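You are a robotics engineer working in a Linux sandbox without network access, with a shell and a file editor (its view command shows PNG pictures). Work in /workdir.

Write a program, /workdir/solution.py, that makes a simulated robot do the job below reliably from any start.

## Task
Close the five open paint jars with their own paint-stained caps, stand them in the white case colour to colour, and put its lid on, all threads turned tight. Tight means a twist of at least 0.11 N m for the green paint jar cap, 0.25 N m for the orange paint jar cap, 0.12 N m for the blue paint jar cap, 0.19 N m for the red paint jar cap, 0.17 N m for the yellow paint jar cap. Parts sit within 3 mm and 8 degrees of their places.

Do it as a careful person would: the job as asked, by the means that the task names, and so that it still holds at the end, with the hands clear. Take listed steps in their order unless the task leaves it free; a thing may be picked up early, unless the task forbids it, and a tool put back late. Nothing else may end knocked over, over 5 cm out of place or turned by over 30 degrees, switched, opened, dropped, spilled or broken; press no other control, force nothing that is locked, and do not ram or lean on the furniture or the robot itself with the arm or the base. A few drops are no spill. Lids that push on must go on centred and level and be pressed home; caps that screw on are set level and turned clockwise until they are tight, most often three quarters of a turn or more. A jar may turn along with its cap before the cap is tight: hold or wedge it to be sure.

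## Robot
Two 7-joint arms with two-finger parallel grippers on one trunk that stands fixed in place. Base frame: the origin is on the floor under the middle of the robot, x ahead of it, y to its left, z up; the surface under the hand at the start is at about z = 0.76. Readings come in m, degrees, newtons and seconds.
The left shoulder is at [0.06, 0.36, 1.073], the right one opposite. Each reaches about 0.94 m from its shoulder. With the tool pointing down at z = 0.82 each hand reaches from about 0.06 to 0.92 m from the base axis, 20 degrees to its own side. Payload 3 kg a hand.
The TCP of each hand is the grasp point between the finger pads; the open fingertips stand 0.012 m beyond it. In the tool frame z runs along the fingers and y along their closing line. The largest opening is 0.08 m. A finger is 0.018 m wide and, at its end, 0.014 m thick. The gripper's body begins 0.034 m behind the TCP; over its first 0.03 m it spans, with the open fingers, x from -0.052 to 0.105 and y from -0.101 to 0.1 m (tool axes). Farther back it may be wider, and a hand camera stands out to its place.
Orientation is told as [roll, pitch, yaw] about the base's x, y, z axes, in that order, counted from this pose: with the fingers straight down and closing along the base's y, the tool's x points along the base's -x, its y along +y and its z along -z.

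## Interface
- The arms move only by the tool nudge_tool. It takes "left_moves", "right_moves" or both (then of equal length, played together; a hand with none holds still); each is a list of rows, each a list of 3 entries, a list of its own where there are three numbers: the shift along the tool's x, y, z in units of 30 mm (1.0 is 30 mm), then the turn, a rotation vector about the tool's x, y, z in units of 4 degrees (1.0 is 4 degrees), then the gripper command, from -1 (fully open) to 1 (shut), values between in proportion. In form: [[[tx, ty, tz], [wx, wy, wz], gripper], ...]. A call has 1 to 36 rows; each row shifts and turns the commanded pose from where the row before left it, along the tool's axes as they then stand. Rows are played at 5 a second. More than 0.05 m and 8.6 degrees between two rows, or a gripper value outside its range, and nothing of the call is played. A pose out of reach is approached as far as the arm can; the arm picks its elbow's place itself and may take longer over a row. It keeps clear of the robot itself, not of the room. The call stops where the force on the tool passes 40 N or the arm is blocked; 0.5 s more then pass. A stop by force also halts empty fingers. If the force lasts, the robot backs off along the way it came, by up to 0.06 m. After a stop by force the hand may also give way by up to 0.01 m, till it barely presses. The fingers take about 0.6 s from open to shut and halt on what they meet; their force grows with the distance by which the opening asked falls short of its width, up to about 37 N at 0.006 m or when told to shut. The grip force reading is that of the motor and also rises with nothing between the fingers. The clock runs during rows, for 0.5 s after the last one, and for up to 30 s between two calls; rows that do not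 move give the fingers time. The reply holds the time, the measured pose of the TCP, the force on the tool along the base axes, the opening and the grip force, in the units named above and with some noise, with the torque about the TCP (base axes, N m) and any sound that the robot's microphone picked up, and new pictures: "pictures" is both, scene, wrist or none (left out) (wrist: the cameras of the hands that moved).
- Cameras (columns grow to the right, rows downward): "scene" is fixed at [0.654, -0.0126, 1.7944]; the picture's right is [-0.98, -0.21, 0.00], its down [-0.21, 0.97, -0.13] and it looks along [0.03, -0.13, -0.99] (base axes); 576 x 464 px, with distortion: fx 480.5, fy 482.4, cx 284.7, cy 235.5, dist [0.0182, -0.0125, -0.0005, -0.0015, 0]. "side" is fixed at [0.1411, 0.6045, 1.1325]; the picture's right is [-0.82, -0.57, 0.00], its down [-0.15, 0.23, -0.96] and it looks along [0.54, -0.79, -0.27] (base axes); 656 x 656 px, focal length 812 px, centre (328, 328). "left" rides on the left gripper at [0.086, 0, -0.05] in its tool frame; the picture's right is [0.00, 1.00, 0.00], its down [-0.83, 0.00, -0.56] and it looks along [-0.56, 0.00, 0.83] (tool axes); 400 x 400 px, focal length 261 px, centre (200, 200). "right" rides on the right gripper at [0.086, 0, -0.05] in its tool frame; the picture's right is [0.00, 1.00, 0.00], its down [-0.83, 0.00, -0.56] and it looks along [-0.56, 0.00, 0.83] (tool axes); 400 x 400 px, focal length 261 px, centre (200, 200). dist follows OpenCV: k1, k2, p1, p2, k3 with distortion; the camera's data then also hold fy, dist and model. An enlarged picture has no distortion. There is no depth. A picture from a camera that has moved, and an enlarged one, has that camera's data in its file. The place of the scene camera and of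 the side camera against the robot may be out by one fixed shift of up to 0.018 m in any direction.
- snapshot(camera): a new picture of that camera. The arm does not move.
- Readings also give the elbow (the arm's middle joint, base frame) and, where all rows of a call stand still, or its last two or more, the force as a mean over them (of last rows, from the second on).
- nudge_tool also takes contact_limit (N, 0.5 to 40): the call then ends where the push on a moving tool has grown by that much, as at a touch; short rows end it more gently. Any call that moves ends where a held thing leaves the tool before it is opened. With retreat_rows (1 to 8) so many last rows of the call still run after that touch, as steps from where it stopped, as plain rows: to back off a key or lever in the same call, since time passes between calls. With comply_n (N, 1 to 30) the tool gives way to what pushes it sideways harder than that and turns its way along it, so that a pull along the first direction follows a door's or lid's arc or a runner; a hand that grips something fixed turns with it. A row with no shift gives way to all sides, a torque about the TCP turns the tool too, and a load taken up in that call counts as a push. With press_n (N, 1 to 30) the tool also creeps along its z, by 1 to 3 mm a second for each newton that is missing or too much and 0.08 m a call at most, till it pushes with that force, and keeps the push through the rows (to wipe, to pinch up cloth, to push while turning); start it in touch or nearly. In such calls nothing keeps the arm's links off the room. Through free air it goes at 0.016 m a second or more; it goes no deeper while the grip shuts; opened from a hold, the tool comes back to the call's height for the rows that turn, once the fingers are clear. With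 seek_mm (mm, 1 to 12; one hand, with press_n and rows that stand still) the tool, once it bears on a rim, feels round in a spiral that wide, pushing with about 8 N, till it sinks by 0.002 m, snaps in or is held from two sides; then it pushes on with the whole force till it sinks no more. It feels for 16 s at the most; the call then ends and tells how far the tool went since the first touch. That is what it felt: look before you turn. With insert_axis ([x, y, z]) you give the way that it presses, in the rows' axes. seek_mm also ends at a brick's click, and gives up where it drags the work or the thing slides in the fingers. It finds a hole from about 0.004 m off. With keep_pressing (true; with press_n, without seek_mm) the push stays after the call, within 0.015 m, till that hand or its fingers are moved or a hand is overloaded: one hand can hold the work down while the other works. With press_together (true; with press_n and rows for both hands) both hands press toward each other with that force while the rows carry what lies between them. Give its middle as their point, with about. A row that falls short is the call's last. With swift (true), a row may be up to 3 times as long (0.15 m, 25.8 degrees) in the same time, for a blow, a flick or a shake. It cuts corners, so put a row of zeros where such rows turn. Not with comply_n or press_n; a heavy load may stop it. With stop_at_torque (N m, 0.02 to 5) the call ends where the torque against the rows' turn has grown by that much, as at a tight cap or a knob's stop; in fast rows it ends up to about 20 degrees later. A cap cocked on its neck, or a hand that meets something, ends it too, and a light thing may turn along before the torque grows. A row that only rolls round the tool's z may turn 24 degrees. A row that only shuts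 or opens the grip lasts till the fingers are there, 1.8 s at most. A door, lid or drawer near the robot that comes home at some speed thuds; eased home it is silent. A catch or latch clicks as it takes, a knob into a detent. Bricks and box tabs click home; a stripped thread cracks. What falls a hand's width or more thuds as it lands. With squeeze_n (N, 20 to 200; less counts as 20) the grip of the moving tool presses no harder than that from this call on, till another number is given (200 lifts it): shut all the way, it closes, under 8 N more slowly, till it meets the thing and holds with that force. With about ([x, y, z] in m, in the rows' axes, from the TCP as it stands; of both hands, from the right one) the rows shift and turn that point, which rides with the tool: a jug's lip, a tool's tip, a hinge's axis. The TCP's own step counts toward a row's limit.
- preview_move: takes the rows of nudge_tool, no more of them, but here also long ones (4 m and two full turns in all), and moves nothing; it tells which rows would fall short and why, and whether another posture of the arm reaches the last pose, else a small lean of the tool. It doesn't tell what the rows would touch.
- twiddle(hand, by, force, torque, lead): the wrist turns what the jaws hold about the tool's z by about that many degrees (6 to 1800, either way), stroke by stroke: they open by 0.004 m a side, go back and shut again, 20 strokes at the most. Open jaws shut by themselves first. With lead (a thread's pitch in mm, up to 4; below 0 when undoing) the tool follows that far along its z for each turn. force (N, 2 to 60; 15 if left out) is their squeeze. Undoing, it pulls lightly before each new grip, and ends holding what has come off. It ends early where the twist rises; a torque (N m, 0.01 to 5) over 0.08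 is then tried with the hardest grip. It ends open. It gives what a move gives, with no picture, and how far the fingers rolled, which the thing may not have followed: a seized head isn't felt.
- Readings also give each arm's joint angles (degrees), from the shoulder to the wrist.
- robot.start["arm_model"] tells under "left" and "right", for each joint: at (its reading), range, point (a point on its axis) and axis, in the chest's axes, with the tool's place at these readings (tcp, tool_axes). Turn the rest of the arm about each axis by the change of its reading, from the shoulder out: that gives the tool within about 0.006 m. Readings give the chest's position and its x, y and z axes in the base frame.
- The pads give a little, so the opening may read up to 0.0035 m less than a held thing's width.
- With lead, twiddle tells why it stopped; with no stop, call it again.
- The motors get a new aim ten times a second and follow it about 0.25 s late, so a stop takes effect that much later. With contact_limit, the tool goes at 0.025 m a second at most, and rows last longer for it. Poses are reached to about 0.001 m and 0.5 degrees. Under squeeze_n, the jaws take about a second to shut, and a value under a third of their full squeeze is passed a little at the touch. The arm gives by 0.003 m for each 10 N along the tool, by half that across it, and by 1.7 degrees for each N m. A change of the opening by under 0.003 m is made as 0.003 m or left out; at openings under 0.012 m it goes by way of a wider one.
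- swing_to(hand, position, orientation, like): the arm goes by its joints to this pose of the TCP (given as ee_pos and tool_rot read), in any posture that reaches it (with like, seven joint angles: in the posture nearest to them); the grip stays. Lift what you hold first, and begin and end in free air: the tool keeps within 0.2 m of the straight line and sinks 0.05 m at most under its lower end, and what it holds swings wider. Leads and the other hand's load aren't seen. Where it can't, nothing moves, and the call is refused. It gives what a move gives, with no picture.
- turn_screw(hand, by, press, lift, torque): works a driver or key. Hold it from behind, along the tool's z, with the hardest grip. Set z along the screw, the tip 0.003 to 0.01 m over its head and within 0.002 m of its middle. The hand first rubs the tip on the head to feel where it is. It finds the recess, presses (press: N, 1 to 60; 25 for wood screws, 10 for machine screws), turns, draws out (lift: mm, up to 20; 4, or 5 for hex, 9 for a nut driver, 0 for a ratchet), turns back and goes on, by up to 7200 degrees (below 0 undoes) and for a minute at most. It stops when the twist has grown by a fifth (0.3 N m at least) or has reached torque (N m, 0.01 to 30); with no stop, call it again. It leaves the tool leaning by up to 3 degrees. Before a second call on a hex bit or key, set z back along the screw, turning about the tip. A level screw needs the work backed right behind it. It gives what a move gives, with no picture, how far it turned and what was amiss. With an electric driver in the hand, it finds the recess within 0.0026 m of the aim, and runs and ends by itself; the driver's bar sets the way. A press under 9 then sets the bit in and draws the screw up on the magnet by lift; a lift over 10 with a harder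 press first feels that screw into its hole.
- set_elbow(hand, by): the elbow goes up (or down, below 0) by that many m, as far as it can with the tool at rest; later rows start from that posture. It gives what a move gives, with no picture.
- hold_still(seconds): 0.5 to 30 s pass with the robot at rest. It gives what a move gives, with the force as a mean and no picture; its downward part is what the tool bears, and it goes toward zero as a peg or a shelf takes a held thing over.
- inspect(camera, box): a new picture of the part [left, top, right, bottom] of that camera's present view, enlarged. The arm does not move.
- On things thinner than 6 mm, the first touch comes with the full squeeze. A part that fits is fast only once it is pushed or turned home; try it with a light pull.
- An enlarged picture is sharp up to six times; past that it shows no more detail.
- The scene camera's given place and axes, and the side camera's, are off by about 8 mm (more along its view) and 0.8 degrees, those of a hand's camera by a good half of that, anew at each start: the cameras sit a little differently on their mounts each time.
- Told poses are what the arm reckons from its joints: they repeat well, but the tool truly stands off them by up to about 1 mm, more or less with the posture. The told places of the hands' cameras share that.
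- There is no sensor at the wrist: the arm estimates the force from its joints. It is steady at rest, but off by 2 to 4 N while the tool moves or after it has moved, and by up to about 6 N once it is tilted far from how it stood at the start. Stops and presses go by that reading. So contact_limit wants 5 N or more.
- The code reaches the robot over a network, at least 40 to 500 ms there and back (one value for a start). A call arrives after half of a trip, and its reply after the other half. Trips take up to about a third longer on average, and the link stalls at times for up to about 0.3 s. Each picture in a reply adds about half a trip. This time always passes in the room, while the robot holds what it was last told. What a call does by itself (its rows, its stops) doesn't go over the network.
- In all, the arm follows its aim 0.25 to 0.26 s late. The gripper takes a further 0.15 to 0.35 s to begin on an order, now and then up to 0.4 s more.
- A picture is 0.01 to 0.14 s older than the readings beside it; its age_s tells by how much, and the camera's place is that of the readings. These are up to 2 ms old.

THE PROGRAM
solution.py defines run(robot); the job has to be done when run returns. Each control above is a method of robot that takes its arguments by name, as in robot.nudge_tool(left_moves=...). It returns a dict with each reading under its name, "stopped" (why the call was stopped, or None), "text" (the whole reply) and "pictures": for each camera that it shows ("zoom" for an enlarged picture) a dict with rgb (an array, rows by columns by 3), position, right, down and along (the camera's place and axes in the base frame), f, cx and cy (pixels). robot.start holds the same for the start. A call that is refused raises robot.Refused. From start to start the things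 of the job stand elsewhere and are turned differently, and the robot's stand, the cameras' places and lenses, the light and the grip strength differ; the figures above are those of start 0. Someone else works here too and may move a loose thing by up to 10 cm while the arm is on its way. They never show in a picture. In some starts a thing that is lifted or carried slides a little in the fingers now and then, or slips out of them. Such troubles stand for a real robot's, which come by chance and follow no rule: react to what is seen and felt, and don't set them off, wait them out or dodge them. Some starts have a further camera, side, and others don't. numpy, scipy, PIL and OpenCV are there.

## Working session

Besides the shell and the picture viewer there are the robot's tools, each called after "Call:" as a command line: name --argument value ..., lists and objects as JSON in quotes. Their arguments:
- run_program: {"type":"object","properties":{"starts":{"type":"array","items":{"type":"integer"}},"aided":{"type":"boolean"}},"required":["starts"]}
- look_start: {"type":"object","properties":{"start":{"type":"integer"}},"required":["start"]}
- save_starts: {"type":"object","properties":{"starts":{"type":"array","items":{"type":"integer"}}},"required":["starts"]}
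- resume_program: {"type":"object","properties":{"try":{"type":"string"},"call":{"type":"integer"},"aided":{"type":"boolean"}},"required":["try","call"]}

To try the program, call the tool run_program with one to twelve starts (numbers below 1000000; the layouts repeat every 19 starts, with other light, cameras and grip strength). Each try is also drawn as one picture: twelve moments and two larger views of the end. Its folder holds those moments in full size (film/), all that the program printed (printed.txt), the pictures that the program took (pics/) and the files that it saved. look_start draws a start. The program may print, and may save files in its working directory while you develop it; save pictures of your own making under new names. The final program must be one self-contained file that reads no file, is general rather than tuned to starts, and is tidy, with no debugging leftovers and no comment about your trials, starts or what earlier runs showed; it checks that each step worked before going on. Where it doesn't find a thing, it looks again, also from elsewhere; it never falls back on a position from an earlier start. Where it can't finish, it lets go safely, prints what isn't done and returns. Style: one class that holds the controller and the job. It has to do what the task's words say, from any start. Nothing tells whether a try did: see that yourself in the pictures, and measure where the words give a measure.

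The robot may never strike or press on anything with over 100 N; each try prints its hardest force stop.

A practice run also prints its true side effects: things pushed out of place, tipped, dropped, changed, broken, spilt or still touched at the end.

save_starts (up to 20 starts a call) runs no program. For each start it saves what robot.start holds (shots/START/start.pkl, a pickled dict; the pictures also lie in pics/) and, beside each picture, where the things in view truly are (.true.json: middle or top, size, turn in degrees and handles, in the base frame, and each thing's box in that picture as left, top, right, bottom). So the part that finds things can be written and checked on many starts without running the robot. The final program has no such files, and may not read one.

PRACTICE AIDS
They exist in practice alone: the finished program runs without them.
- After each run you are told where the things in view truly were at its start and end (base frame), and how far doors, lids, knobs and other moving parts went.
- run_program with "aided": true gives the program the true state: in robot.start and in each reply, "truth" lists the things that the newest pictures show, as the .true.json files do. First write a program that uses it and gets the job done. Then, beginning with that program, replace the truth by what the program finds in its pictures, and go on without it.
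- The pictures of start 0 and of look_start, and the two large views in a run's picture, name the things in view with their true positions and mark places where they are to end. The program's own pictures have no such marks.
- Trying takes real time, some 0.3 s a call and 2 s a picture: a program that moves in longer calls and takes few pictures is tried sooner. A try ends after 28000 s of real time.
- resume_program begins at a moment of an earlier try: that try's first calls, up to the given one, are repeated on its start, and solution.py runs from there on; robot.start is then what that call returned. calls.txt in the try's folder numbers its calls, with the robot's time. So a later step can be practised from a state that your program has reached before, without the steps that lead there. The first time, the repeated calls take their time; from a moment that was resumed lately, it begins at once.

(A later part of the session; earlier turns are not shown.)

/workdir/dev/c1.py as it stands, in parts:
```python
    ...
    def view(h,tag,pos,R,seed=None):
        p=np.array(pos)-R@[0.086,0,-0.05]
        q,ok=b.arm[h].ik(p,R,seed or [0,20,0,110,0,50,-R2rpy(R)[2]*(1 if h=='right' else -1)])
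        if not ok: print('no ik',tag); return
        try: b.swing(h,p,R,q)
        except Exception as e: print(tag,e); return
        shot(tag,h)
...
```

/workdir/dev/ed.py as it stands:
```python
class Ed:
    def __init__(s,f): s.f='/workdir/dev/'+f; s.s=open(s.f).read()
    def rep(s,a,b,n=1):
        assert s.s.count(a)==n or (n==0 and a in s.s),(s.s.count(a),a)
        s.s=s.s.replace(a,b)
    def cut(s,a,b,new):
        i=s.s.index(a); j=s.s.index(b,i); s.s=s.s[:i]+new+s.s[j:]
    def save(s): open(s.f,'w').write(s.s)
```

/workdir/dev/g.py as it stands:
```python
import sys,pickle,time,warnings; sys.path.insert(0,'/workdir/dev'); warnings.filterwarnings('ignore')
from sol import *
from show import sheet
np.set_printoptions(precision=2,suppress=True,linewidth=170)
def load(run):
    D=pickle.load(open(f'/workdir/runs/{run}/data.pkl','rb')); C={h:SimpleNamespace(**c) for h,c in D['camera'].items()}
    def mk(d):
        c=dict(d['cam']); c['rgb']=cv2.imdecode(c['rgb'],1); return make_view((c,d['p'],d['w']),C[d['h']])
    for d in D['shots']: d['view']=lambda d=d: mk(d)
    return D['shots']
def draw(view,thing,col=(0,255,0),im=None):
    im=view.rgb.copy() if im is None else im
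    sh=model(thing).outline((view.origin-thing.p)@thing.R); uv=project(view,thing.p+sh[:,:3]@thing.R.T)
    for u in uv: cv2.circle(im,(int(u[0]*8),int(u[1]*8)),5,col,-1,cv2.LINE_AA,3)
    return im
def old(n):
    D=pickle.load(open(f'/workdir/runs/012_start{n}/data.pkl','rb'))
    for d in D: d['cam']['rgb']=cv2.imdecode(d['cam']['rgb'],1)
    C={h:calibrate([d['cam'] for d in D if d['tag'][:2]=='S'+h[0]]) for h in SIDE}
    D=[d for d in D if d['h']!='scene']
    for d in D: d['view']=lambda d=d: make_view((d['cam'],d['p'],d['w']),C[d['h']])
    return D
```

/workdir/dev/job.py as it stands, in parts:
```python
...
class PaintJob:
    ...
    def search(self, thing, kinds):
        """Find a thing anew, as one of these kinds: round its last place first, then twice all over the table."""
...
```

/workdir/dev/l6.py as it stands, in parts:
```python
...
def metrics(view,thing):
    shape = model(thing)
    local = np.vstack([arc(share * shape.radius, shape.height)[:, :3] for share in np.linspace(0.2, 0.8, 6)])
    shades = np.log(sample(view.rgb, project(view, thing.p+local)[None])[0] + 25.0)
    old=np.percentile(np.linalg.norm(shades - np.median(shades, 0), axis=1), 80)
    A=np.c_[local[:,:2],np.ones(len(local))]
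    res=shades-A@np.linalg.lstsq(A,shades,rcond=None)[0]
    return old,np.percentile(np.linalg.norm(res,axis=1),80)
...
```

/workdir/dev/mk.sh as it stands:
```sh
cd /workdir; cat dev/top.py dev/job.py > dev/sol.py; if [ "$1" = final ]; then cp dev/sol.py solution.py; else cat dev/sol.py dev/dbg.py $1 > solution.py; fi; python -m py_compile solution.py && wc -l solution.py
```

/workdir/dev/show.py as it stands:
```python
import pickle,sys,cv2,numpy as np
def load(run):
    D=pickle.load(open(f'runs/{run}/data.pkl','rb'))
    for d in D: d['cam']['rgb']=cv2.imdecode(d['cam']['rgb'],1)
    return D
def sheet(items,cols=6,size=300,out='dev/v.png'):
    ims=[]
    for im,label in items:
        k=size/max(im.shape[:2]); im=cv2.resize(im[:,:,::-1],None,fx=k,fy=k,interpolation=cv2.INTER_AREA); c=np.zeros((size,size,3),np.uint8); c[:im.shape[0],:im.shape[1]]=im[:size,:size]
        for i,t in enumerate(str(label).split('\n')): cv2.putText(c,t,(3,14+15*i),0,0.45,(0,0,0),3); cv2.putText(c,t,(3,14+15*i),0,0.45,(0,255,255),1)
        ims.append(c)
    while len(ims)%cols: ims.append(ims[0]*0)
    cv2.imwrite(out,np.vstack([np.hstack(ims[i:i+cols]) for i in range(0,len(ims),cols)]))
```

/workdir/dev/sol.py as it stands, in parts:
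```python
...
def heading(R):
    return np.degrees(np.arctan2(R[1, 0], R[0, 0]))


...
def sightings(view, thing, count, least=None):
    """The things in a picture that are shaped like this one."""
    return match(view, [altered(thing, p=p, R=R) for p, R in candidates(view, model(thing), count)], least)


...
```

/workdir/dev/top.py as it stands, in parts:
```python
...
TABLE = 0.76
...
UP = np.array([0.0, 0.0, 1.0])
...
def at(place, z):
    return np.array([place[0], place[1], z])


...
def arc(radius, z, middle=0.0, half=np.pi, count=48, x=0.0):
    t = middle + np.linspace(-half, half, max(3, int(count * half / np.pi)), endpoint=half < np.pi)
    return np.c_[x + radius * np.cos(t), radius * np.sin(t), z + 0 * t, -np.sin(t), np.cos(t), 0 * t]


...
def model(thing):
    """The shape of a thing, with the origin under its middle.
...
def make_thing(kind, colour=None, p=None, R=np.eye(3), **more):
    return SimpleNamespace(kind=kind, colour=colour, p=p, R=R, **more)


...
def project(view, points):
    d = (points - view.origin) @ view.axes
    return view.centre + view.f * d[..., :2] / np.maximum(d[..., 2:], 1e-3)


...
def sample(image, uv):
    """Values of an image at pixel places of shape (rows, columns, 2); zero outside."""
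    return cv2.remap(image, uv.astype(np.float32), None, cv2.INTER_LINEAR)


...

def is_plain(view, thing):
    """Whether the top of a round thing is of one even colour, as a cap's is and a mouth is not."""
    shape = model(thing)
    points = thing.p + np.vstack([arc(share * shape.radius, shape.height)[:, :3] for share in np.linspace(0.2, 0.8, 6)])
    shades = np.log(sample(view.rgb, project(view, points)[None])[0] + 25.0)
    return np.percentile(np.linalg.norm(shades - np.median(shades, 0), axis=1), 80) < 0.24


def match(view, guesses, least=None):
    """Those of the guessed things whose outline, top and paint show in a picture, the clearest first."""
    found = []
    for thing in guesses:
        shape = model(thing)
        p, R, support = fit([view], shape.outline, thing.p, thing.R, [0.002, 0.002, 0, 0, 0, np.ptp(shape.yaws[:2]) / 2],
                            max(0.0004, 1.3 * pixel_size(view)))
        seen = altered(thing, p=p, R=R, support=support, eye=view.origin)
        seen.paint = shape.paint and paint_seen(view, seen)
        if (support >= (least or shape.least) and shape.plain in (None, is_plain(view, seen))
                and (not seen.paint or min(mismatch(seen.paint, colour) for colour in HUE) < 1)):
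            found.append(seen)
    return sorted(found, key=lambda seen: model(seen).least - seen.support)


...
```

```bash
cd /workdir/dev && cat > ed5.py <<'E'
from ed import Ed
e=Ed('top.py')
e.cut('def is_plain','def match','''def is_plain(view, thing):
    """Whether the top of a round thing is of one even colour, sheen aside, as a cap's is and a mouth is not."""
    shape = model(thing)
    points = np.vstack([arc(share * shape.radius, shape.height)[:, :3] for share in np.linspace(0.2, 0.8, 6)])
    shades = np.log(sample(view.rgb, project(view, thing.p + points)[None])[0] + 25.0)
    sheen = points @ np.linalg.lstsq(points, shades, rcond=None)[0]
    return np.percentile(np.linalg.norm(shades - sheen, axis=1), 80) < 0.19


''')
e.save()
E
python ed5.py && sh mk.sh && cat > l7.py <<'E'
exec(open('l6.py').read().split('out=collections')[0])
out=collections.defaultdict(list)
for run in sorted(glob.glob('/workdir/runs/02[24]_*')):
    name=run.split('/')[-1]; S=[d for d in load(name) if 'scan<' in d['tag'] and 'survey' in d['tag']]
    T=[re.search(r'found (\w+) (.*?) \[(.*?)\]',l) for l in open(run+'/log.txt') if '  found ' in l]
    T=[make_thing(m[2],m[1],at([float(x) for x in m[3].split()],TABLE)) for m in T if m]
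    for d in S:
        v=d['view']()
        for t in T:
            u=project(v,t.p+model(t).height*UP)
            if (u>40).all() and (u<360).all() and v.valid[int(u[1]),int(u[0])]:
                out[t.kind,t.colour].append(metrics(v,t))
for k in sorted(out):
    a=np.array(out[k]); print(k,len(a),'old',np.percentile(a[:,0],[0,5,50,95,100]),'new',np.percentile(a[:,1],[0,5,50,95,100]))
S=load('024_start7008')
for d in S:
    if d['tag'].startswith('read_case') and d['t']>1600:
        v=d['view']()
        print([np.round(metrics(v,make_thing('cap','red',np.array([x,y,TABLE+0.0337]))),2) for x,y in ((0.5145,0.006),(0.4973,-0.0663))])
E
python l7.py
```

```text
1435 solution.py
('cap, mouth up', 'blue') 106 old [0.61 0.68 0.86 1.   1.1 ] new [0.45 0.53 0.65 0.77 0.84]
('cap, mouth up', 'green') 147 old [0.22 0.28 0.35 0.44 0.46] new [0.22 0.25 0.31 0.38 0.4 ]
('cap, mouth up', 'orange') 127 old [0.75 0.86 1.13 1.34 1.47] new [0.47 0.51 0.61 0.71 0.81]
('cap, mouth up', 'red') 88 old [1.01 1.06 1.42 1.61 1.79] new [0.55 0.59 0.75 0.88 0.96]
('cap, mouth up', 'yellow') 97 old [0.53 0.63 1.03 1.29 1.39] new [0.39 0.42 0.51 0.6  0.65]
('open jar', 'blue') 54 old [0.62 0.65 0.81 0.97 0.99] new [0.7  0.73 0.86 1.03 1.06]
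('open jar', 'green') 52 old [0.54 0.58 0.75 0.96 1.07] new [0.45 0.56 0.78 0.96 1.17]
('open jar', 'orange') 53 old [0.51 0.56 0.71 0.82 0.88] new [0.56 0.63 0.72 0.84 0.92]
('open jar', 'red') 55 old [0.47 0.53 0.74 0.93 1.02] new [0.5  0.56 0.74 0.86 0.99]
('open jar', 'yellow') 51 old [0.5  0.53 0.7  0.85 0.9 ] new [0.43 0.46 0.62 0.72 0.75]
[array([0.25, 0.09]), array([0.6 , 0.51])]
[array([0.18, 0.09]), array([0.56, 0.53])]
[array([0.07, 0.04]), array([0.67, 0.59])]
[array([0.09, 0.04]), array([0.25, 0.13])]
[array([0.07, 0.04]), array([0.31, 0.12])]
[array([0.24, 0.1 ]), array([0.13, 0.09])]
[array([0.24, 0.09]), array([0.14, 0.08])]
```

```bash
cd /workdir/dev && sed -i 's/axis=1), 80) < 0.19/axis=1), 80) < 0.175/' top.py && sh mk.sh
```

```text
1435 solution.py
```

Call:
run_program --starts '[1002,4005,7008]' --aided true

```text
start 1002: the program ran to its end; ended at 1012 s after 562 calls; force stops 0; side effects: none; picture: runs/025_start1002/film.png
truly, at the start (base frame, m): paint case middle [0.529, -0.092, 0.769], turned -94.0 degrees; red paint jar middle [0.615, -0.086, 0.779], turned -90.0 degrees; orange paint jar middle [0.615, -0.222, 0.779], turned -90.0 degrees; yellow paint jar middle [0.615, -0.018, 0.779], turned -90.0 degrees; green paint jar middle [0.615, 0.05, 0.779], turned -90.0 degrees; blue paint jar middle [0.638, -0.147, 0.779], turned -89.0 degrees; paint case lid middle [0.599, 0.165, 0.782], turned 176.0 degrees; red paint jar cap middle [0.808, -0.352, 0.766], turned -90.0 degrees; orange paint jar cap middle [0.834, -0.302, 0.766], turned -90.0 degrees; yellow paint jar cap middle [0.808, -0.285, 0.766], turned -90.0 degrees; green paint jar cap middle [0.838, -0.333, 0.766], turned -90.0 degrees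; blue paint jar cap middle [0.89, -0.304, 0.766], turned -89.0 degrees; glue gun trigger middle [0.651, -0.382, 0.78], slid to -0.0 (shut 0.0, open 0.014); glue gun middle [0.666, -0.366, 0.782], turned 7.0 degrees; glue gun stand middle [0.73, -0.385, 0.79], turned to 0.0 degrees (shut 0.0, open 80.0); sponge middle [0.56, 0.29, 0.776]
truly, at the end (base frame, m): paint case middle [0.532, -0.091, 0.769], turned -93.0 degrees; red paint jar middle [0.535, -0.015, 0.783], turned 42.0 degrees; orange paint jar middle [0.534, -0.052, 0.783], turned 69.0 degrees; yellow paint jar middle [0.532, -0.09, 0.783], turned 41.0 degrees; green paint jar middle [0.53, -0.128, 0.783], turned 36.0 degrees; blue paint jar middle [0.528, -0.167, 0.783], turned 41.0 degrees; paint case lid middle [0.532, -0.091, 0.788], turned 87.0 degrees; red paint jar cap middle [0.535, -0.015, 0.799], turned -97.0 degrees; orange paint jar cap middle [0.534, -0.052, 0.799], turned -67.0 degrees; yellow paint jar cap middle [0.532, -0.09, 0.799], turned -36.0 degrees; green paint jar cap middle [0.53, -0.128, 0.799], turned -97.0 degrees; blue paint jar cap middle [0.528, -0.167, 0.799], turned -45.0 degrees; sponge middle [0.56, 0.29, 0.776]; sanding block middle [0.565, 0.47, 0.775], turned -96.0 degrees; glue gun middle [0.666, -0.366, 0.782], turned 7.0 degrees; glue gun trigger middle [0.651, -0.382, 0.78], slid to -0.0 (shut 0.0, open 0.014)
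truly, parts that move: glue gun trigger slides from 0 (shut) to 14 (open) mm: -0 at the start, -0 to -0 on the way, -0 at the end; glue gun stand turns from 0 (shut) to 80 (open) degrees: 0 at the start, 0 to 0 on the way, 0 at the end; steel box lid turns from 0 (shut) to 105 (open) degrees: -0 at the start, -0 to -0 on the way, -0 at the end; rear axle turns from 0 (shut) to 360 (open) degrees: 0 at the start, 0 to 0 on the way, 0 at the end
Done: the jars are closed tight, in the case and under the lid.

start 4005: the program ran to its end; ended at 1411 s after 744 calls; force stops 0; side effects: none; picture: runs/025_start4005/film.png
truly, at the start (base frame, m): paint case middle [0.462, -0.072, 0.769], turned -118.0 degrees; red paint jar middle [0.565, -0.036, 0.779], turned -90.0 degrees; orange paint jar middle [0.565, -0.172, 0.779], turned -90.0 degrees; yellow paint jar middle [0.565, 0.032, 0.779], turned -90.0 degrees; green paint jar middle [0.565, 0.1, 0.779], turned -90.0 degrees; blue paint jar middle [0.565, -0.104, 0.779], turned -90.0 degrees; paint case lid middle [0.56, 0.195, 0.782], turned -179.0 degrees; red paint jar cap middle [0.758, -0.302, 0.766], turned -90.0 degrees; orange paint jar cap middle [0.784, -0.252, 0.766], turned -90.0 degrees; yellow paint jar cap middle [0.758, -0.235, 0.766], turned -90.0 degrees; green paint jar cap middle [0.788, -0.283, 0.766], turned -90.0 degrees; blue paint jar cap middle [0.815, -0.264, 0.766], turned -90.0 degrees; sponge middle [0.51, 0.34, 0.776]; wooden plaque middle [0.63, 0.345, 0.766], turned -86.0 degrees; mixing cup middle [0.76, 0.29, 0.776], turned -90.0 degrees; mixing cup middle [0.755, 0.365, 0.776], turned -90.0 degrees
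truly, at the end (base frame, m): paint case middle [0.462, -0.072, 0.769], turned -118.0 degrees; red paint jar middle [0.498, -0.004, 0.783], turned -157.0 degrees; orange paint jar middle [0.48, -0.038, 0.783], turned -64.0 degrees; yellow paint jar middle [0.462, -0.071, 0.783], turned 7.0 degrees; green paint jar middle [0.444, -0.105, 0.783], turned 5.0 degrees; blue paint jar middle [0.428, -0.139, 0.783], turned 17.0 degrees; paint case lid middle [0.463, -0.071, 0.788], turned -117.0 degrees; red paint jar cap middle [0.498, -0.004, 0.799], turned 69.0 degrees; orange paint jar cap middle [0.48, -0.038, 0.799], turned -149.0 degrees; yellow paint jar cap middle [0.462, -0.071, 0.799], turned -92.0 degrees; green paint jar cap middle [0.444, -0.105, 0.799], turned -121.0 degrees; blue paint jar cap middle [0.428, -0.139, 0.799], turned -153.0 degrees; sponge middle [0.51, 0.34, 0.776]; glue gun middle [0.616, -0.316, 0.782], turned 7.0 degrees; glue gun trigger middle [0.601, -0.332, 0.78], slid to -0.0 (shut 0.0, open 0.014); sanding block middle [0.515, 0.52, 0.775], turned -96.0 degrees
truly, parts that move: glue gun trigger slides from 0 (shut) to 14 (open) mm: -0 at the start, -0 to -0 on the way, -0 at the end; rear axle turns from 0 (shut) to 360 (open) degrees: 0 at the start, 0 to 0 on the way, 0 at the end; glue gun stand turns from 0 (shut) to 80 (open) degrees: 0 at the start, 0 to 0 on the way, 0 at the end; steel box lid turns from 0 (shut) to 105 (open) degrees: -0 at the start, -0 to -0 on the way, -0 at the end
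934 s: the right hand was stopped: stopped in row 5 (right hand): the held thing left the tool; the commanded pose is now the measured one
1064 s: the right hand was stopped: stopped in row 5 (right hand): the held thing left the tool; the commanded pose is now the measured one
1318 s: the left hand was stopped: stopped in row 4 (left hand): the held thing left the tool; the commanded pose is now the measured one
1323 s: the left hand has lost its part
Done: the jars are closed tight, in the case and under the lid.

start 7008: the program ran to its end; ended at 962 s after 574 calls; force stops 0; side effects: none; picture: runs/025_start7008/film.png
truly, at the start (base frame, m): paint case middle [0.508, -0.031, 0.769], turned -105.0 degrees; red paint jar middle [0.615, 0.014, 0.779], turned -90.0 degrees; orange paint jar middle [0.615, -0.122, 0.779], turned -90.0 degrees; yellow paint jar middle [0.615, 0.082, 0.779], turned -90.0 degrees; green paint jar middle [0.615, 0.15, 0.779], turned -90.0 degrees; blue paint jar middle [0.615, -0.054, 0.779], turned -90.0 degrees; paint case lid middle [0.622, 0.256, 0.782], turned -180.0 degrees; red paint jar cap middle [0.808, -0.252, 0.766], turned -90.0 degrees; orange paint jar cap middle [0.834, -0.202, 0.766], turned -90.0 degrees; yellow paint jar cap middle [0.808, -0.185, 0.766], turned -90.0 degrees; green paint jar cap middle [0.838, -0.233, 0.766], turned -90.0 degrees; blue paint jar cap middle [0.865, -0.214, 0.766], turned -90.0 degrees; clay pot middle [0.64, -0.65, 0.794], turned -90.0 degrees; glue gun cord middle [0.618, -0.55, 0.766]; toy truck middle [0.615, -0.512, 0.785], turned -78.0 degrees; front axle middle [0.622, -0.543, 0.772], turned to 0.0 degrees (shut 0.0, open 360.0)
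truly, at the end (base frame, m): paint case middle [0.51, -0.03, 0.769], turned -106.0 degrees; red paint jar middle [0.53, 0.044, 0.783], turned 17.0 degrees; orange paint jar middle [0.521, 0.006, 0.783], turned 38.0 degrees; yellow paint jar middle [0.51, -0.029, 0.783], turned 26.0 degrees; green paint jar middle [0.499, -0.066, 0.783], turned 24.0 degrees; blue paint jar middle [0.489, -0.103, 0.783], turned 31.0 degrees; paint case lid middle [0.51, -0.03, 0.788], turned -105.0 degrees; red paint jar cap middle [0.53, 0.044, 0.799], turned -110.0 degrees; orange paint jar cap middle [0.521, 0.006, 0.799], turned 131.0 degrees; yellow paint jar cap middle [0.51, -0.029, 0.799], turned -97.0 degrees; green paint jar cap middle [0.499, -0.066, 0.799], turned -8.0 degrees; blue paint jar cap middle [0.489, -0.103, 0.799], turned -50.0 degrees; sponge middle [0.56, 0.39, 0.776]; rear axle middle [0.608, -0.477, 0.772], turned to 0.0 degrees (shut 0.0, open 360.0); glue gun middle [0.666, -0.266, 0.782], turned 7.0 degrees; glue gun trigger middle [0.651, -0.282, 0.78], slid to -0.0 (shut 0.0, open 0.014)
truly, parts that move: front axle turns from 0 (shut) to 360 (open) degrees: 0 at the start, 0 to 0 on the way, 0 at the end; rear axle turns from 0 (shut) to 360 (open) degrees: 0 at the start, 0 to 0 on the way, 0 at the end; glue gun trigger slides from 0 (shut) to 14 (open) mm: -0 at the start, -0 to -0 on the way, -0 at the end; glue gun stand turns from 0 (shut) to 80 (open) degrees: 0 at the start, 0 to 0 on the way, 0 at the end; steel box lid turns from 0 (shut) to 105 (open) degrees: -0 at the start, -0 to -0 on the way, -0 at the end
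Done: the jars are closed tight, in the case and under the lid.
```

```bash
cd /workdir/runs && awk '$1>925' 025_start4005/log.txt | cut -c1-260 | head -130; grep -c SWING_UP 025_start*/log.txt; grep -n "REFUSED" 025_start*/log.txt | cut -c1-200
```

```text
 926.1   measure red closed jar [ 0.5688 -0.0325] 0 [0.6 1.2 0. ] 
 930.4   feel take<stow<stow_jars right short 0.7 [ 0.5692 -0.0322  0.7995] False
 932.2   clasp right 0.03 0.0293 27.6
 932.2 STOP 494 travel<hover<stow<stow_jars stopped in row 5 (right hand): the held thing left the tool; the commanded pose is now the measured one
 933.9 MISHAP 494 the right hand was stopped: stopped in row 5 (right hand): the held thing left the tool; the commanded pose is now the measured one ['stow', 'hover', 'travel', 'arrive'] [-0.3, -25.6, 0.3, 159.5, 0.1, 46.0, -0.1] [42.4, 22.4, -5.7, 121.8, 3.9
 937.3 SEARCH call 495  case [ 0.4617 -0.0713] 62 ['case'] [21.7, -27.5, -23.2, 159.1, -13.8, 47.5, -59.7]
 946.2 READ_CASE call 499 [21.3, -27.3, -23.0, 159.2, -13.7, 47.0, -60.1]
 950.9   fit read_case moved [-7.3 -1.   0. ] turn [0. 0. 0.] sup 0.89
 950.9   fit read_case moved [-7.6 -4.7  0. ] turn [0. 0. 0.] sup 0.70
 950.9   fit read_case moved [-0.8  7.5  0. ] turn [0. 0. 0.] sup 0.56
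 950.9   fit read_case moved [-2.8  7.1  0. ] turn [0. 0. 0.] sup 0.86
 950.9   fit read_case moved [-5.4  3.2  0. ] turn [0. 0. 0.] sup 0.93
 950.9 SEARCH call 502 red closed jar [ 0.5688 -0.0325] 0 ['closed jar', 'lying jar'] [28.6, 11.0, 1.4, 128.2, 20.6, 53.8, 43.7]
 956.1   scan right [ 0.5688 -0.0325] zooms 1 [('lying ja', [0.582, -0.056], 0.55, 1)]
 966.6 STOW call 510 red lying jar [ 0.5822 -0.0559] -59 [17.2, -26.9, -18.2, 159.3, -11.0, 47.1, -61.8]
 966.6 STAND_UP call 510 red lying jar [ 0.5822 -0.0559] -59 [17.2, -26.9, -18.2, 159.3, -11.0, 47.1, -61.8]
 974.0   measure red lying jar [ 0.5821 -0.0578] -59 [-0.1 -1.9  0. ] 
 978.3   feel take<stand_up<set_upri right short 0.3 [ 0.5788 -0.0519  0.775 ] False
 980.2   clasp right 0.03 0.0289 27.9
 995.8   feel hand_over<stand_up<set left short 0.3 [0.3899 0.0096 0.9149] False
 998.1   clasp left 0.03 0.0293 16.0
1003.9 SWING_UPRIGHT call 526 left [ 0.39   -0.02    0.9297] 0 [3.2, -25.7, -3.3, 159.4, -2.1, 46.2, -68.1]
1003.9 REFUSED swing_to try_swing<swing<swing_upright<hand_over<stand_up<set_upright<stow<stow it found no way there; nothing moved
1015.4   feel set_down<hand_over<sta left short 6.7 [ 0.3903 -0.0199  0.8044] True
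1027.5   measure red closed jar [ 0.39   -0.0189] 0 [0.  1.1 0. ] 
1031.9   feel take<stow<stow_jars right short 1.0 [ 0.3902 -0.0179  0.7998] False
1033.3   clasp right 0.03 0.0289 28.4
1035.2   measure red well [ 0.4975 -0.0042] 0 [-0.  -0.1  0. ] 
1035.2   fit measure_aloft moved [ 0.6 -0.   0.2] turn [-0.5  0.4 -0. ] sup 0.80
1035.2   load [ 0.7 -0.1  0.1]
1040.7   feel lower<stow<stow_jars right short 6.8 [ 0.4976 -0.0035  0.8037] True
1043.0 READ_CASE call 548 [26.3, 22.6, 12.6, 124.1, -9.0, 34.2, -17.0]
1048.6   fit read_case moved [-7.5 -1.1  0. ] turn [0. 0. 0.] sup 0.92
1048.6   fit read_case moved [-0.1  0.6  0. ] turn [0. 0. 0.] sup 0.74
1048.6   fit read_case moved [-0.8  7.4  0. ] turn [0. 0. 0.] sup 0.58
1048.6   fit read_case moved [-2.8  7.1  0. ] turn [0. 0. 0.] sup 0.82
1048.6   fit read_case moved [-5.7  3.1  0. ] turn [0. 0. 0.] sup 0.91
1048.6 STOW call 551 orange closed jar [ 0.5669 -0.172 ] 0 [23.1, 10.7, 6.9, 128.8, 19.7, 53.1, 44.3]
1056.4   measure orange closed jar [ 0.5669 -0.1736] 0 [-0.  -1.6  0. ] 
1060.4   feel take<stow<stow_jars right short 0.3 [ 0.5671 -0.1737  0.8002] False
1062.3   clasp right 0.03 0.0293 28.0
1062.3 STOP 558 travel<hover<stow<stow_jars stopped in row 5 (right hand): the held thing left the tool; the commanded pose is now the measured one
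1063.9 MISHAP 558 the right hand was stopped: stopped in row 5 (right hand): the held thing left the tool; the commanded pose is now the measured one ['stow', 'hover', 'travel', 'arrive'] [21.3, -27.3, -22.5, 159.0, -14.0, 47.5, 10.6] [16.8, 16.5, 11.0, 131.5,
1069.1 SEARCH call 560  case [ 0.4621 -0.0716] 62 ['case'] [2.3, -25.9, -2.7, 159.6, -1.5, 46.3, -69.0]
1079.0 READ_CASE call 565 [3.0, -25.8, -3.4, 159.5, -1.7, 46.3, -69.0]
1083.7   fit read_case moved [-1.   7.5  0. ] turn [0. 0. 0.] sup 0.58
1083.7   fit read_case moved [-2.8  7.   0. ] turn [0. 0. 0.] sup 0.84
1083.7   fit read_case moved [-7.3 -1.3  0. ] turn [0. 0. 0.] sup 0.91
1083.7   fit read_case moved [-5.5  3.1  0. ] turn [0. 0. 0.] sup 0.92
1083.7 SEARCH call 568 orange closed jar [ 0.5669 -0.1736] 0 ['closed jar', 'lying jar'] [8.5, 11.5, 21.8, 128.8, 15.8, 52.1, 47.2]
1087.4   scan right [ 0.5669 -0.1736] zooms 2 [('lying ja', [0.566, -0.201], 0.49, 10), ('lying ja', [0.551, -0.305], 0.43, 44)]
1097.9   scan right [ 0.5669 -0.1736] zooms 2 [('lying ja', [0.565, -0.201], 0.57, 10), ('lying ja', [0.544, -0.284], 0.48, 43)]
1108.6 STOW call 583 orange lying jar [ 0.5654 -0.201 ] -76 [-5.4, -25.9, 5.8, 159.8, 3.6, 45.7, -72.7]
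1108.6 STAND_UP call 583 orange lying jar [ 0.5654 -0.201 ] -76 [-5.4, -25.9, 5.8, 159.8, 3.6, 45.7, -72.7]
1115.4   measure orange lying jar [ 0.5657 -0.2012] -76 [ 0.3 -0.2  0. ] 
1119.6   feel take<stand_up<set_upri right short 0.3 [ 0.5637 -0.1946  0.7751] False
1121.1   clasp right 0.03 0.0289 28.3
1138.0   feel hand_over<stand_up<set left short 1.4 [0.3909 0.0108 0.9156] False
1139.5   clasp left 0.03 0.0293 18.5
1144.7 SWING_UPRIGHT call 599 left [ 0.39   -0.02    0.9297] 0 [-11.5, -26.1, 12.3, 159.3, 7.2, 46.5, -75.4]
1144.7 REFUSED swing_to try_swing<swing<swing_upright<hand_over<stand_up<set_upright<stow<stow it found no way there; nothing moved
1156.3   feel set_down<hand_over<sta left short 5.6 [ 0.3899 -0.02    0.8033] True
1166.8   measure orange closed jar [ 0.39   -0.0197] 0 [0.  0.3 0. ] 
1170.9   feel take<stow<stow_jars right short 1.0 [ 0.3891 -0.02    0.7998] False
1172.8   clasp right 0.03 0.0293 28.2
1174.7   measure orange well [ 0.4797 -0.0379] 0 [-0.  -0.6  0. ] 
1174.7   fit measure_aloft moved [-0.1 -0.1  0.1] turn [-0.2  0.1  0. ] sup 0.77
1174.7   load [ 0.1 -0.1  0. ]
1180.2   feel lower<stow<stow_jars right short 7.1 [ 0.4799 -0.0371  0.8033] True
1182.7 READ_CASE call 620 [9.5, 20.1, 26.9, 131.3, -17.0, 31.7, -12.9]
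1188.2   fit read_case moved [-1.1  7.4  0. ] turn [0. 0. 0.] sup 0.57
1188.2   fit read_case moved [-2.9  7.   0. ] turn [0. 0. 0.] sup 0.85
1188.2   fit read_case moved [-0.1  0.2  0. ] turn [0. 0. 0.] sup 0.75
1188.2   fit read_case moved [-5.5  3.   0. ] turn [0. 0. 0.] sup 0.92
1188.2 STOW call 623 yellow closed jar [0.5678 0.033 ] 0 [7.2, 11.4, 23.1, 129.1, 15.5, 52.1, 47.5]
1196.6   measure yellow closed jar [0.5678 0.0333] 0 [-0.   0.3  0. ] 
1200.8   feel take<stow<stow_jars right short 0.5 [0.5675 0.0331 0.7996] False
1202.7   clasp right 0.03 0.0293 28.0
1204.8   measure yellow well [ 0.462  -0.0708] 0 [-0.2  0.2  0. ] 
1204.8   fit measure_aloft moved [ 0.3 -0.2 -0.1] turn [0.4 0.7 0. ] sup 0.79
1204.8   load [ 0.1 -0.1 -0. ]
1210.4   feel lower<stow<stow_jars right short 6.9 [ 0.4619 -0.0703  0.8036] True
1212.9 READ_CASE call 636 [3.1, 16.1, 30.8, 137.9, -16.2, 29.4, -15.3]
1218.7   fit read_case moved [-1.1  7.4  0. ] turn [0. 0. 0.] sup 0.56
1218.7   fit read_case moved [-2.7  7.   0. ] turn [0. 0. 0.] sup 0.85
1218.7   fit read_case moved [-0.3  0.4  0. ] turn [0. 0. 0.] sup 0.71
1218.7 STOW call 639 green closed jar [0.5668 0.1002] 0 [2.4, 12.2, 28.1, 128.6, 13.8, 52.6, 48.8]
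1228.3   measure green closed jar [0.5664 0.0999] 0 [-0.4 -0.3  0. ] 
1232.3   feel take<stow<stow_jars right short 0.8 [0.5669 0.1001 0.7995] False
1234.2   clasp right 0.03 0.0293 27.6
1237.8   measure green well [ 0.4442 -0.1049] 0 [-0.5 -0.3  0. ] 
1237.8   fit measure_aloft moved [-0.6 -0.1  0.7] turn [-0.3  1.   0. ] sup 0.86
1237.8   load [ 0.  -0.1  0.2]
1243.7   feel lower<stow<stow_jars right short 7.0 [ 0.444  -0.104   0.8038] True
1246.2 READ_CASE call 654 [-8.4, 12.5, 39.5, 144.6, -17.9, 26.7, -15.9]
1251.7   fit read_case moved [-1.1  6.9  0. ] turn [0. 0. 0.] sup 0.54
1251.7   fit read_case moved [-0.9  0.8  0. ] turn [0. 0. 0.] sup 0.86
1251.7 STOW call 657 blue closed jar [ 0.5687 -0.1028] 0 [-8.4, 13.7, 38.9, 128.8, 10.4, 51.9, 50.7]
1259.8   measure blue closed jar [ 0.5695 -0.1024] 0 [0.8 0.4 0. ] 
1264.0   feel take<stow<stow_jars right short 0.7 [ 0.5695 -0.1026  0.8007] False
1265.9   clasp right 0.033 0.0315 27.7
1268.0   measure blue well [ 0.4262 -0.1387] 0 [-0.8 -0.9  0. ] 
1268.0   fit measure_aloft moved [-1.4 -0.1  0.8] turn [-0.3  0.8  0. ] sup 0.84
1268.0   load [-0.6 -0.1  0.3]
1274.2   feel lower<stow<stow_jars right short 7.0 [ 0.4272 -0.1393  0.8049] True
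1276.7 READ_CASE call 671 [-23.4, 8.6, 51.4, 150.9, -16.3, 24.5, -19.5]
1282.2   fit read_case moved [ 1.6 -0.6  0. ] turn [0. 0. 0.] sup 0.72
1282.2 PUT_LID_ON call 674 [-24.5, 18.0, 55.1, 129.4, 3.1, 50.6, 56.3]
1293.0   fit measure_box moved [ 0.1 -0.5  0. ] turn [0.  0.  0.2] sup 0.50
1299.3   fit measure_box moved [-1.6  0.3  0. ] turn [0.  0.  0.2] sup 0.56
1302.8   fit measure_box moved [-0.3  0.2  0. ] turn [ 0.  0. -0.] sup 0.37
1308.6   fit measure_box moved [-2.1 -5.   0. ] turn [0.  0.  0.3] sup 0.47
1313.3   feel put_lid_on left short 0.4 [0.5612 0.1955 0.7973] False
1316.0   clasp left 0.054 0.0532 16.7
1316.0 STOP 692 travel<put_lid_on stopped in row 4 (left hand): the held thing left the tool; the commanded pose is now the measured one
1317.5 MISHAP 692 the left hand was stopped: stopped in row 4 (left hand): the held thing left the tool; the commanded pose is now the measured one ['put_lid_on', 'travel', 'arrive'] [14.1, 15.6, 6.6, 132.3, -3.7, 32.0, -149.3] [-24.4, -28.0, 26.0, 158.9, 16.0
1320.2   feel set_down<clear_hands left short 25.2 [0.5614 0.195  0.8162] True
1322.6 MISHAP 696 the left hand has lost its part ['clear_hands', 'set_down'] [10.2, 17.3, 7.7, 131.9, -4.6, 31.0, -157.4] [-24.4, -28.0, 26.0, 158.9, 16.0, 48.0, -81.9]
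1330.0 SEARCH call 698  case [ 0.4625 -0.0695] 62 ['case'] [-24.3, -28.0, 26.0, 158.9, 16.0, 48.0, -81.9]
1338.1 SEARCH call 702  lid [0.5613 0.1952] 1 ['lid'] [-25.7, -28.2, 27.4, 158.7, 16.6, 48.1, -82.4]
1355.3 PUT_LID_ON call 713 [-25.7, -28.1, 27.3, 158.7, 16.6, 48.1, -82.4]
1360.8   fit measure_box moved [ 0.  -0.4  0. ] turn [0.  0.  0.2] sup 0.50
1366.6   fit measure_box moved [-1.2  0.7  0. ] turn [0.  0.  0.1] sup 0.55
1370.0   fit measure_box moved [-0.2 -0.   0. ] turn [0.  0.  0.1] sup 0.35
1376.5   fit measure_box moved [-2.3 -5.4  0. ] turn [0.  0.  0.1] sup 0.47
1381.3   feel put_lid_on left short 1.1 [0.5631 0.1925 0.7979] False
1383.8   clasp left 0.054 0.0532 16.5
1393.5   feel lower<put_lid_on left short 7.3 [ 0.4626 -0.0701  0.8033] True
1405.7   fit check_lid moved [-0.1 -1.  -0. ] turn [0.  0.1 0.2] sup 0.48
025_start1002/log.txt:15
025_start4005/log.txt:16
025_start7008/log.txt:14
025_start4005/log.txt:242:1003.9 REFUSED swing_to try_swing<swing<swing_upright<hand_over<stand_up<set_upright<stow<stow it found no way there; nothing moved
025_start4005/log.txt:280:1144.7 REFUSED swing_to try_swing<swing<swing_upright<hand_over<stand_up<set_upright<stow<stow it found no way there; nothing moved
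```

```bash
cd /workdir/dev && cat > l8.py <<'E'
from g import *
S=load('025_start4005'); ims=[]
for d in S:
    if 950<d['t']<1117 and (d['tag'].startswith('scan') and d['cam']['f']>1000 or 'stand_up' in d['tag']):
        v=d['view'](); f=sightings(v,make_thing('lying jar','red'),4,0.3)
        print(round(d['t']),d['tag'][:20],[(round(s.support,2),round(heading(s.R))) for s in f])
        ims.append((draw(v,f[0]) if f else v.rgb,f"{d['t']:.0f} {f[0].support if f else 0:.2f}"))
sheet(ims,4,400,'v.png')
E
python l8.py
```

```text
956 scan<scan<search<ref [(0.55, -59), (0.41, 121), (0.33, 30)]
974 measure<measure<hove [(0.71, -58), (0.48, 121)]
1087 scan<scan<search<ref [(0.49, -76), (0.34, -167)]
1087 scan<scan<search<ref [(0.43, 112), (0.37, 111)]
1098 scan<scan<search<ref [(0.57, -76), (0.37, -164), (0.34, 102)]
1098 scan<scan<search<ref [(0.48, -75), (0.41, -74), (0.39, 113), (0.37, -69)]
1115 measure<measure<hove [(0.75, -76), (0.46, 105)]
```

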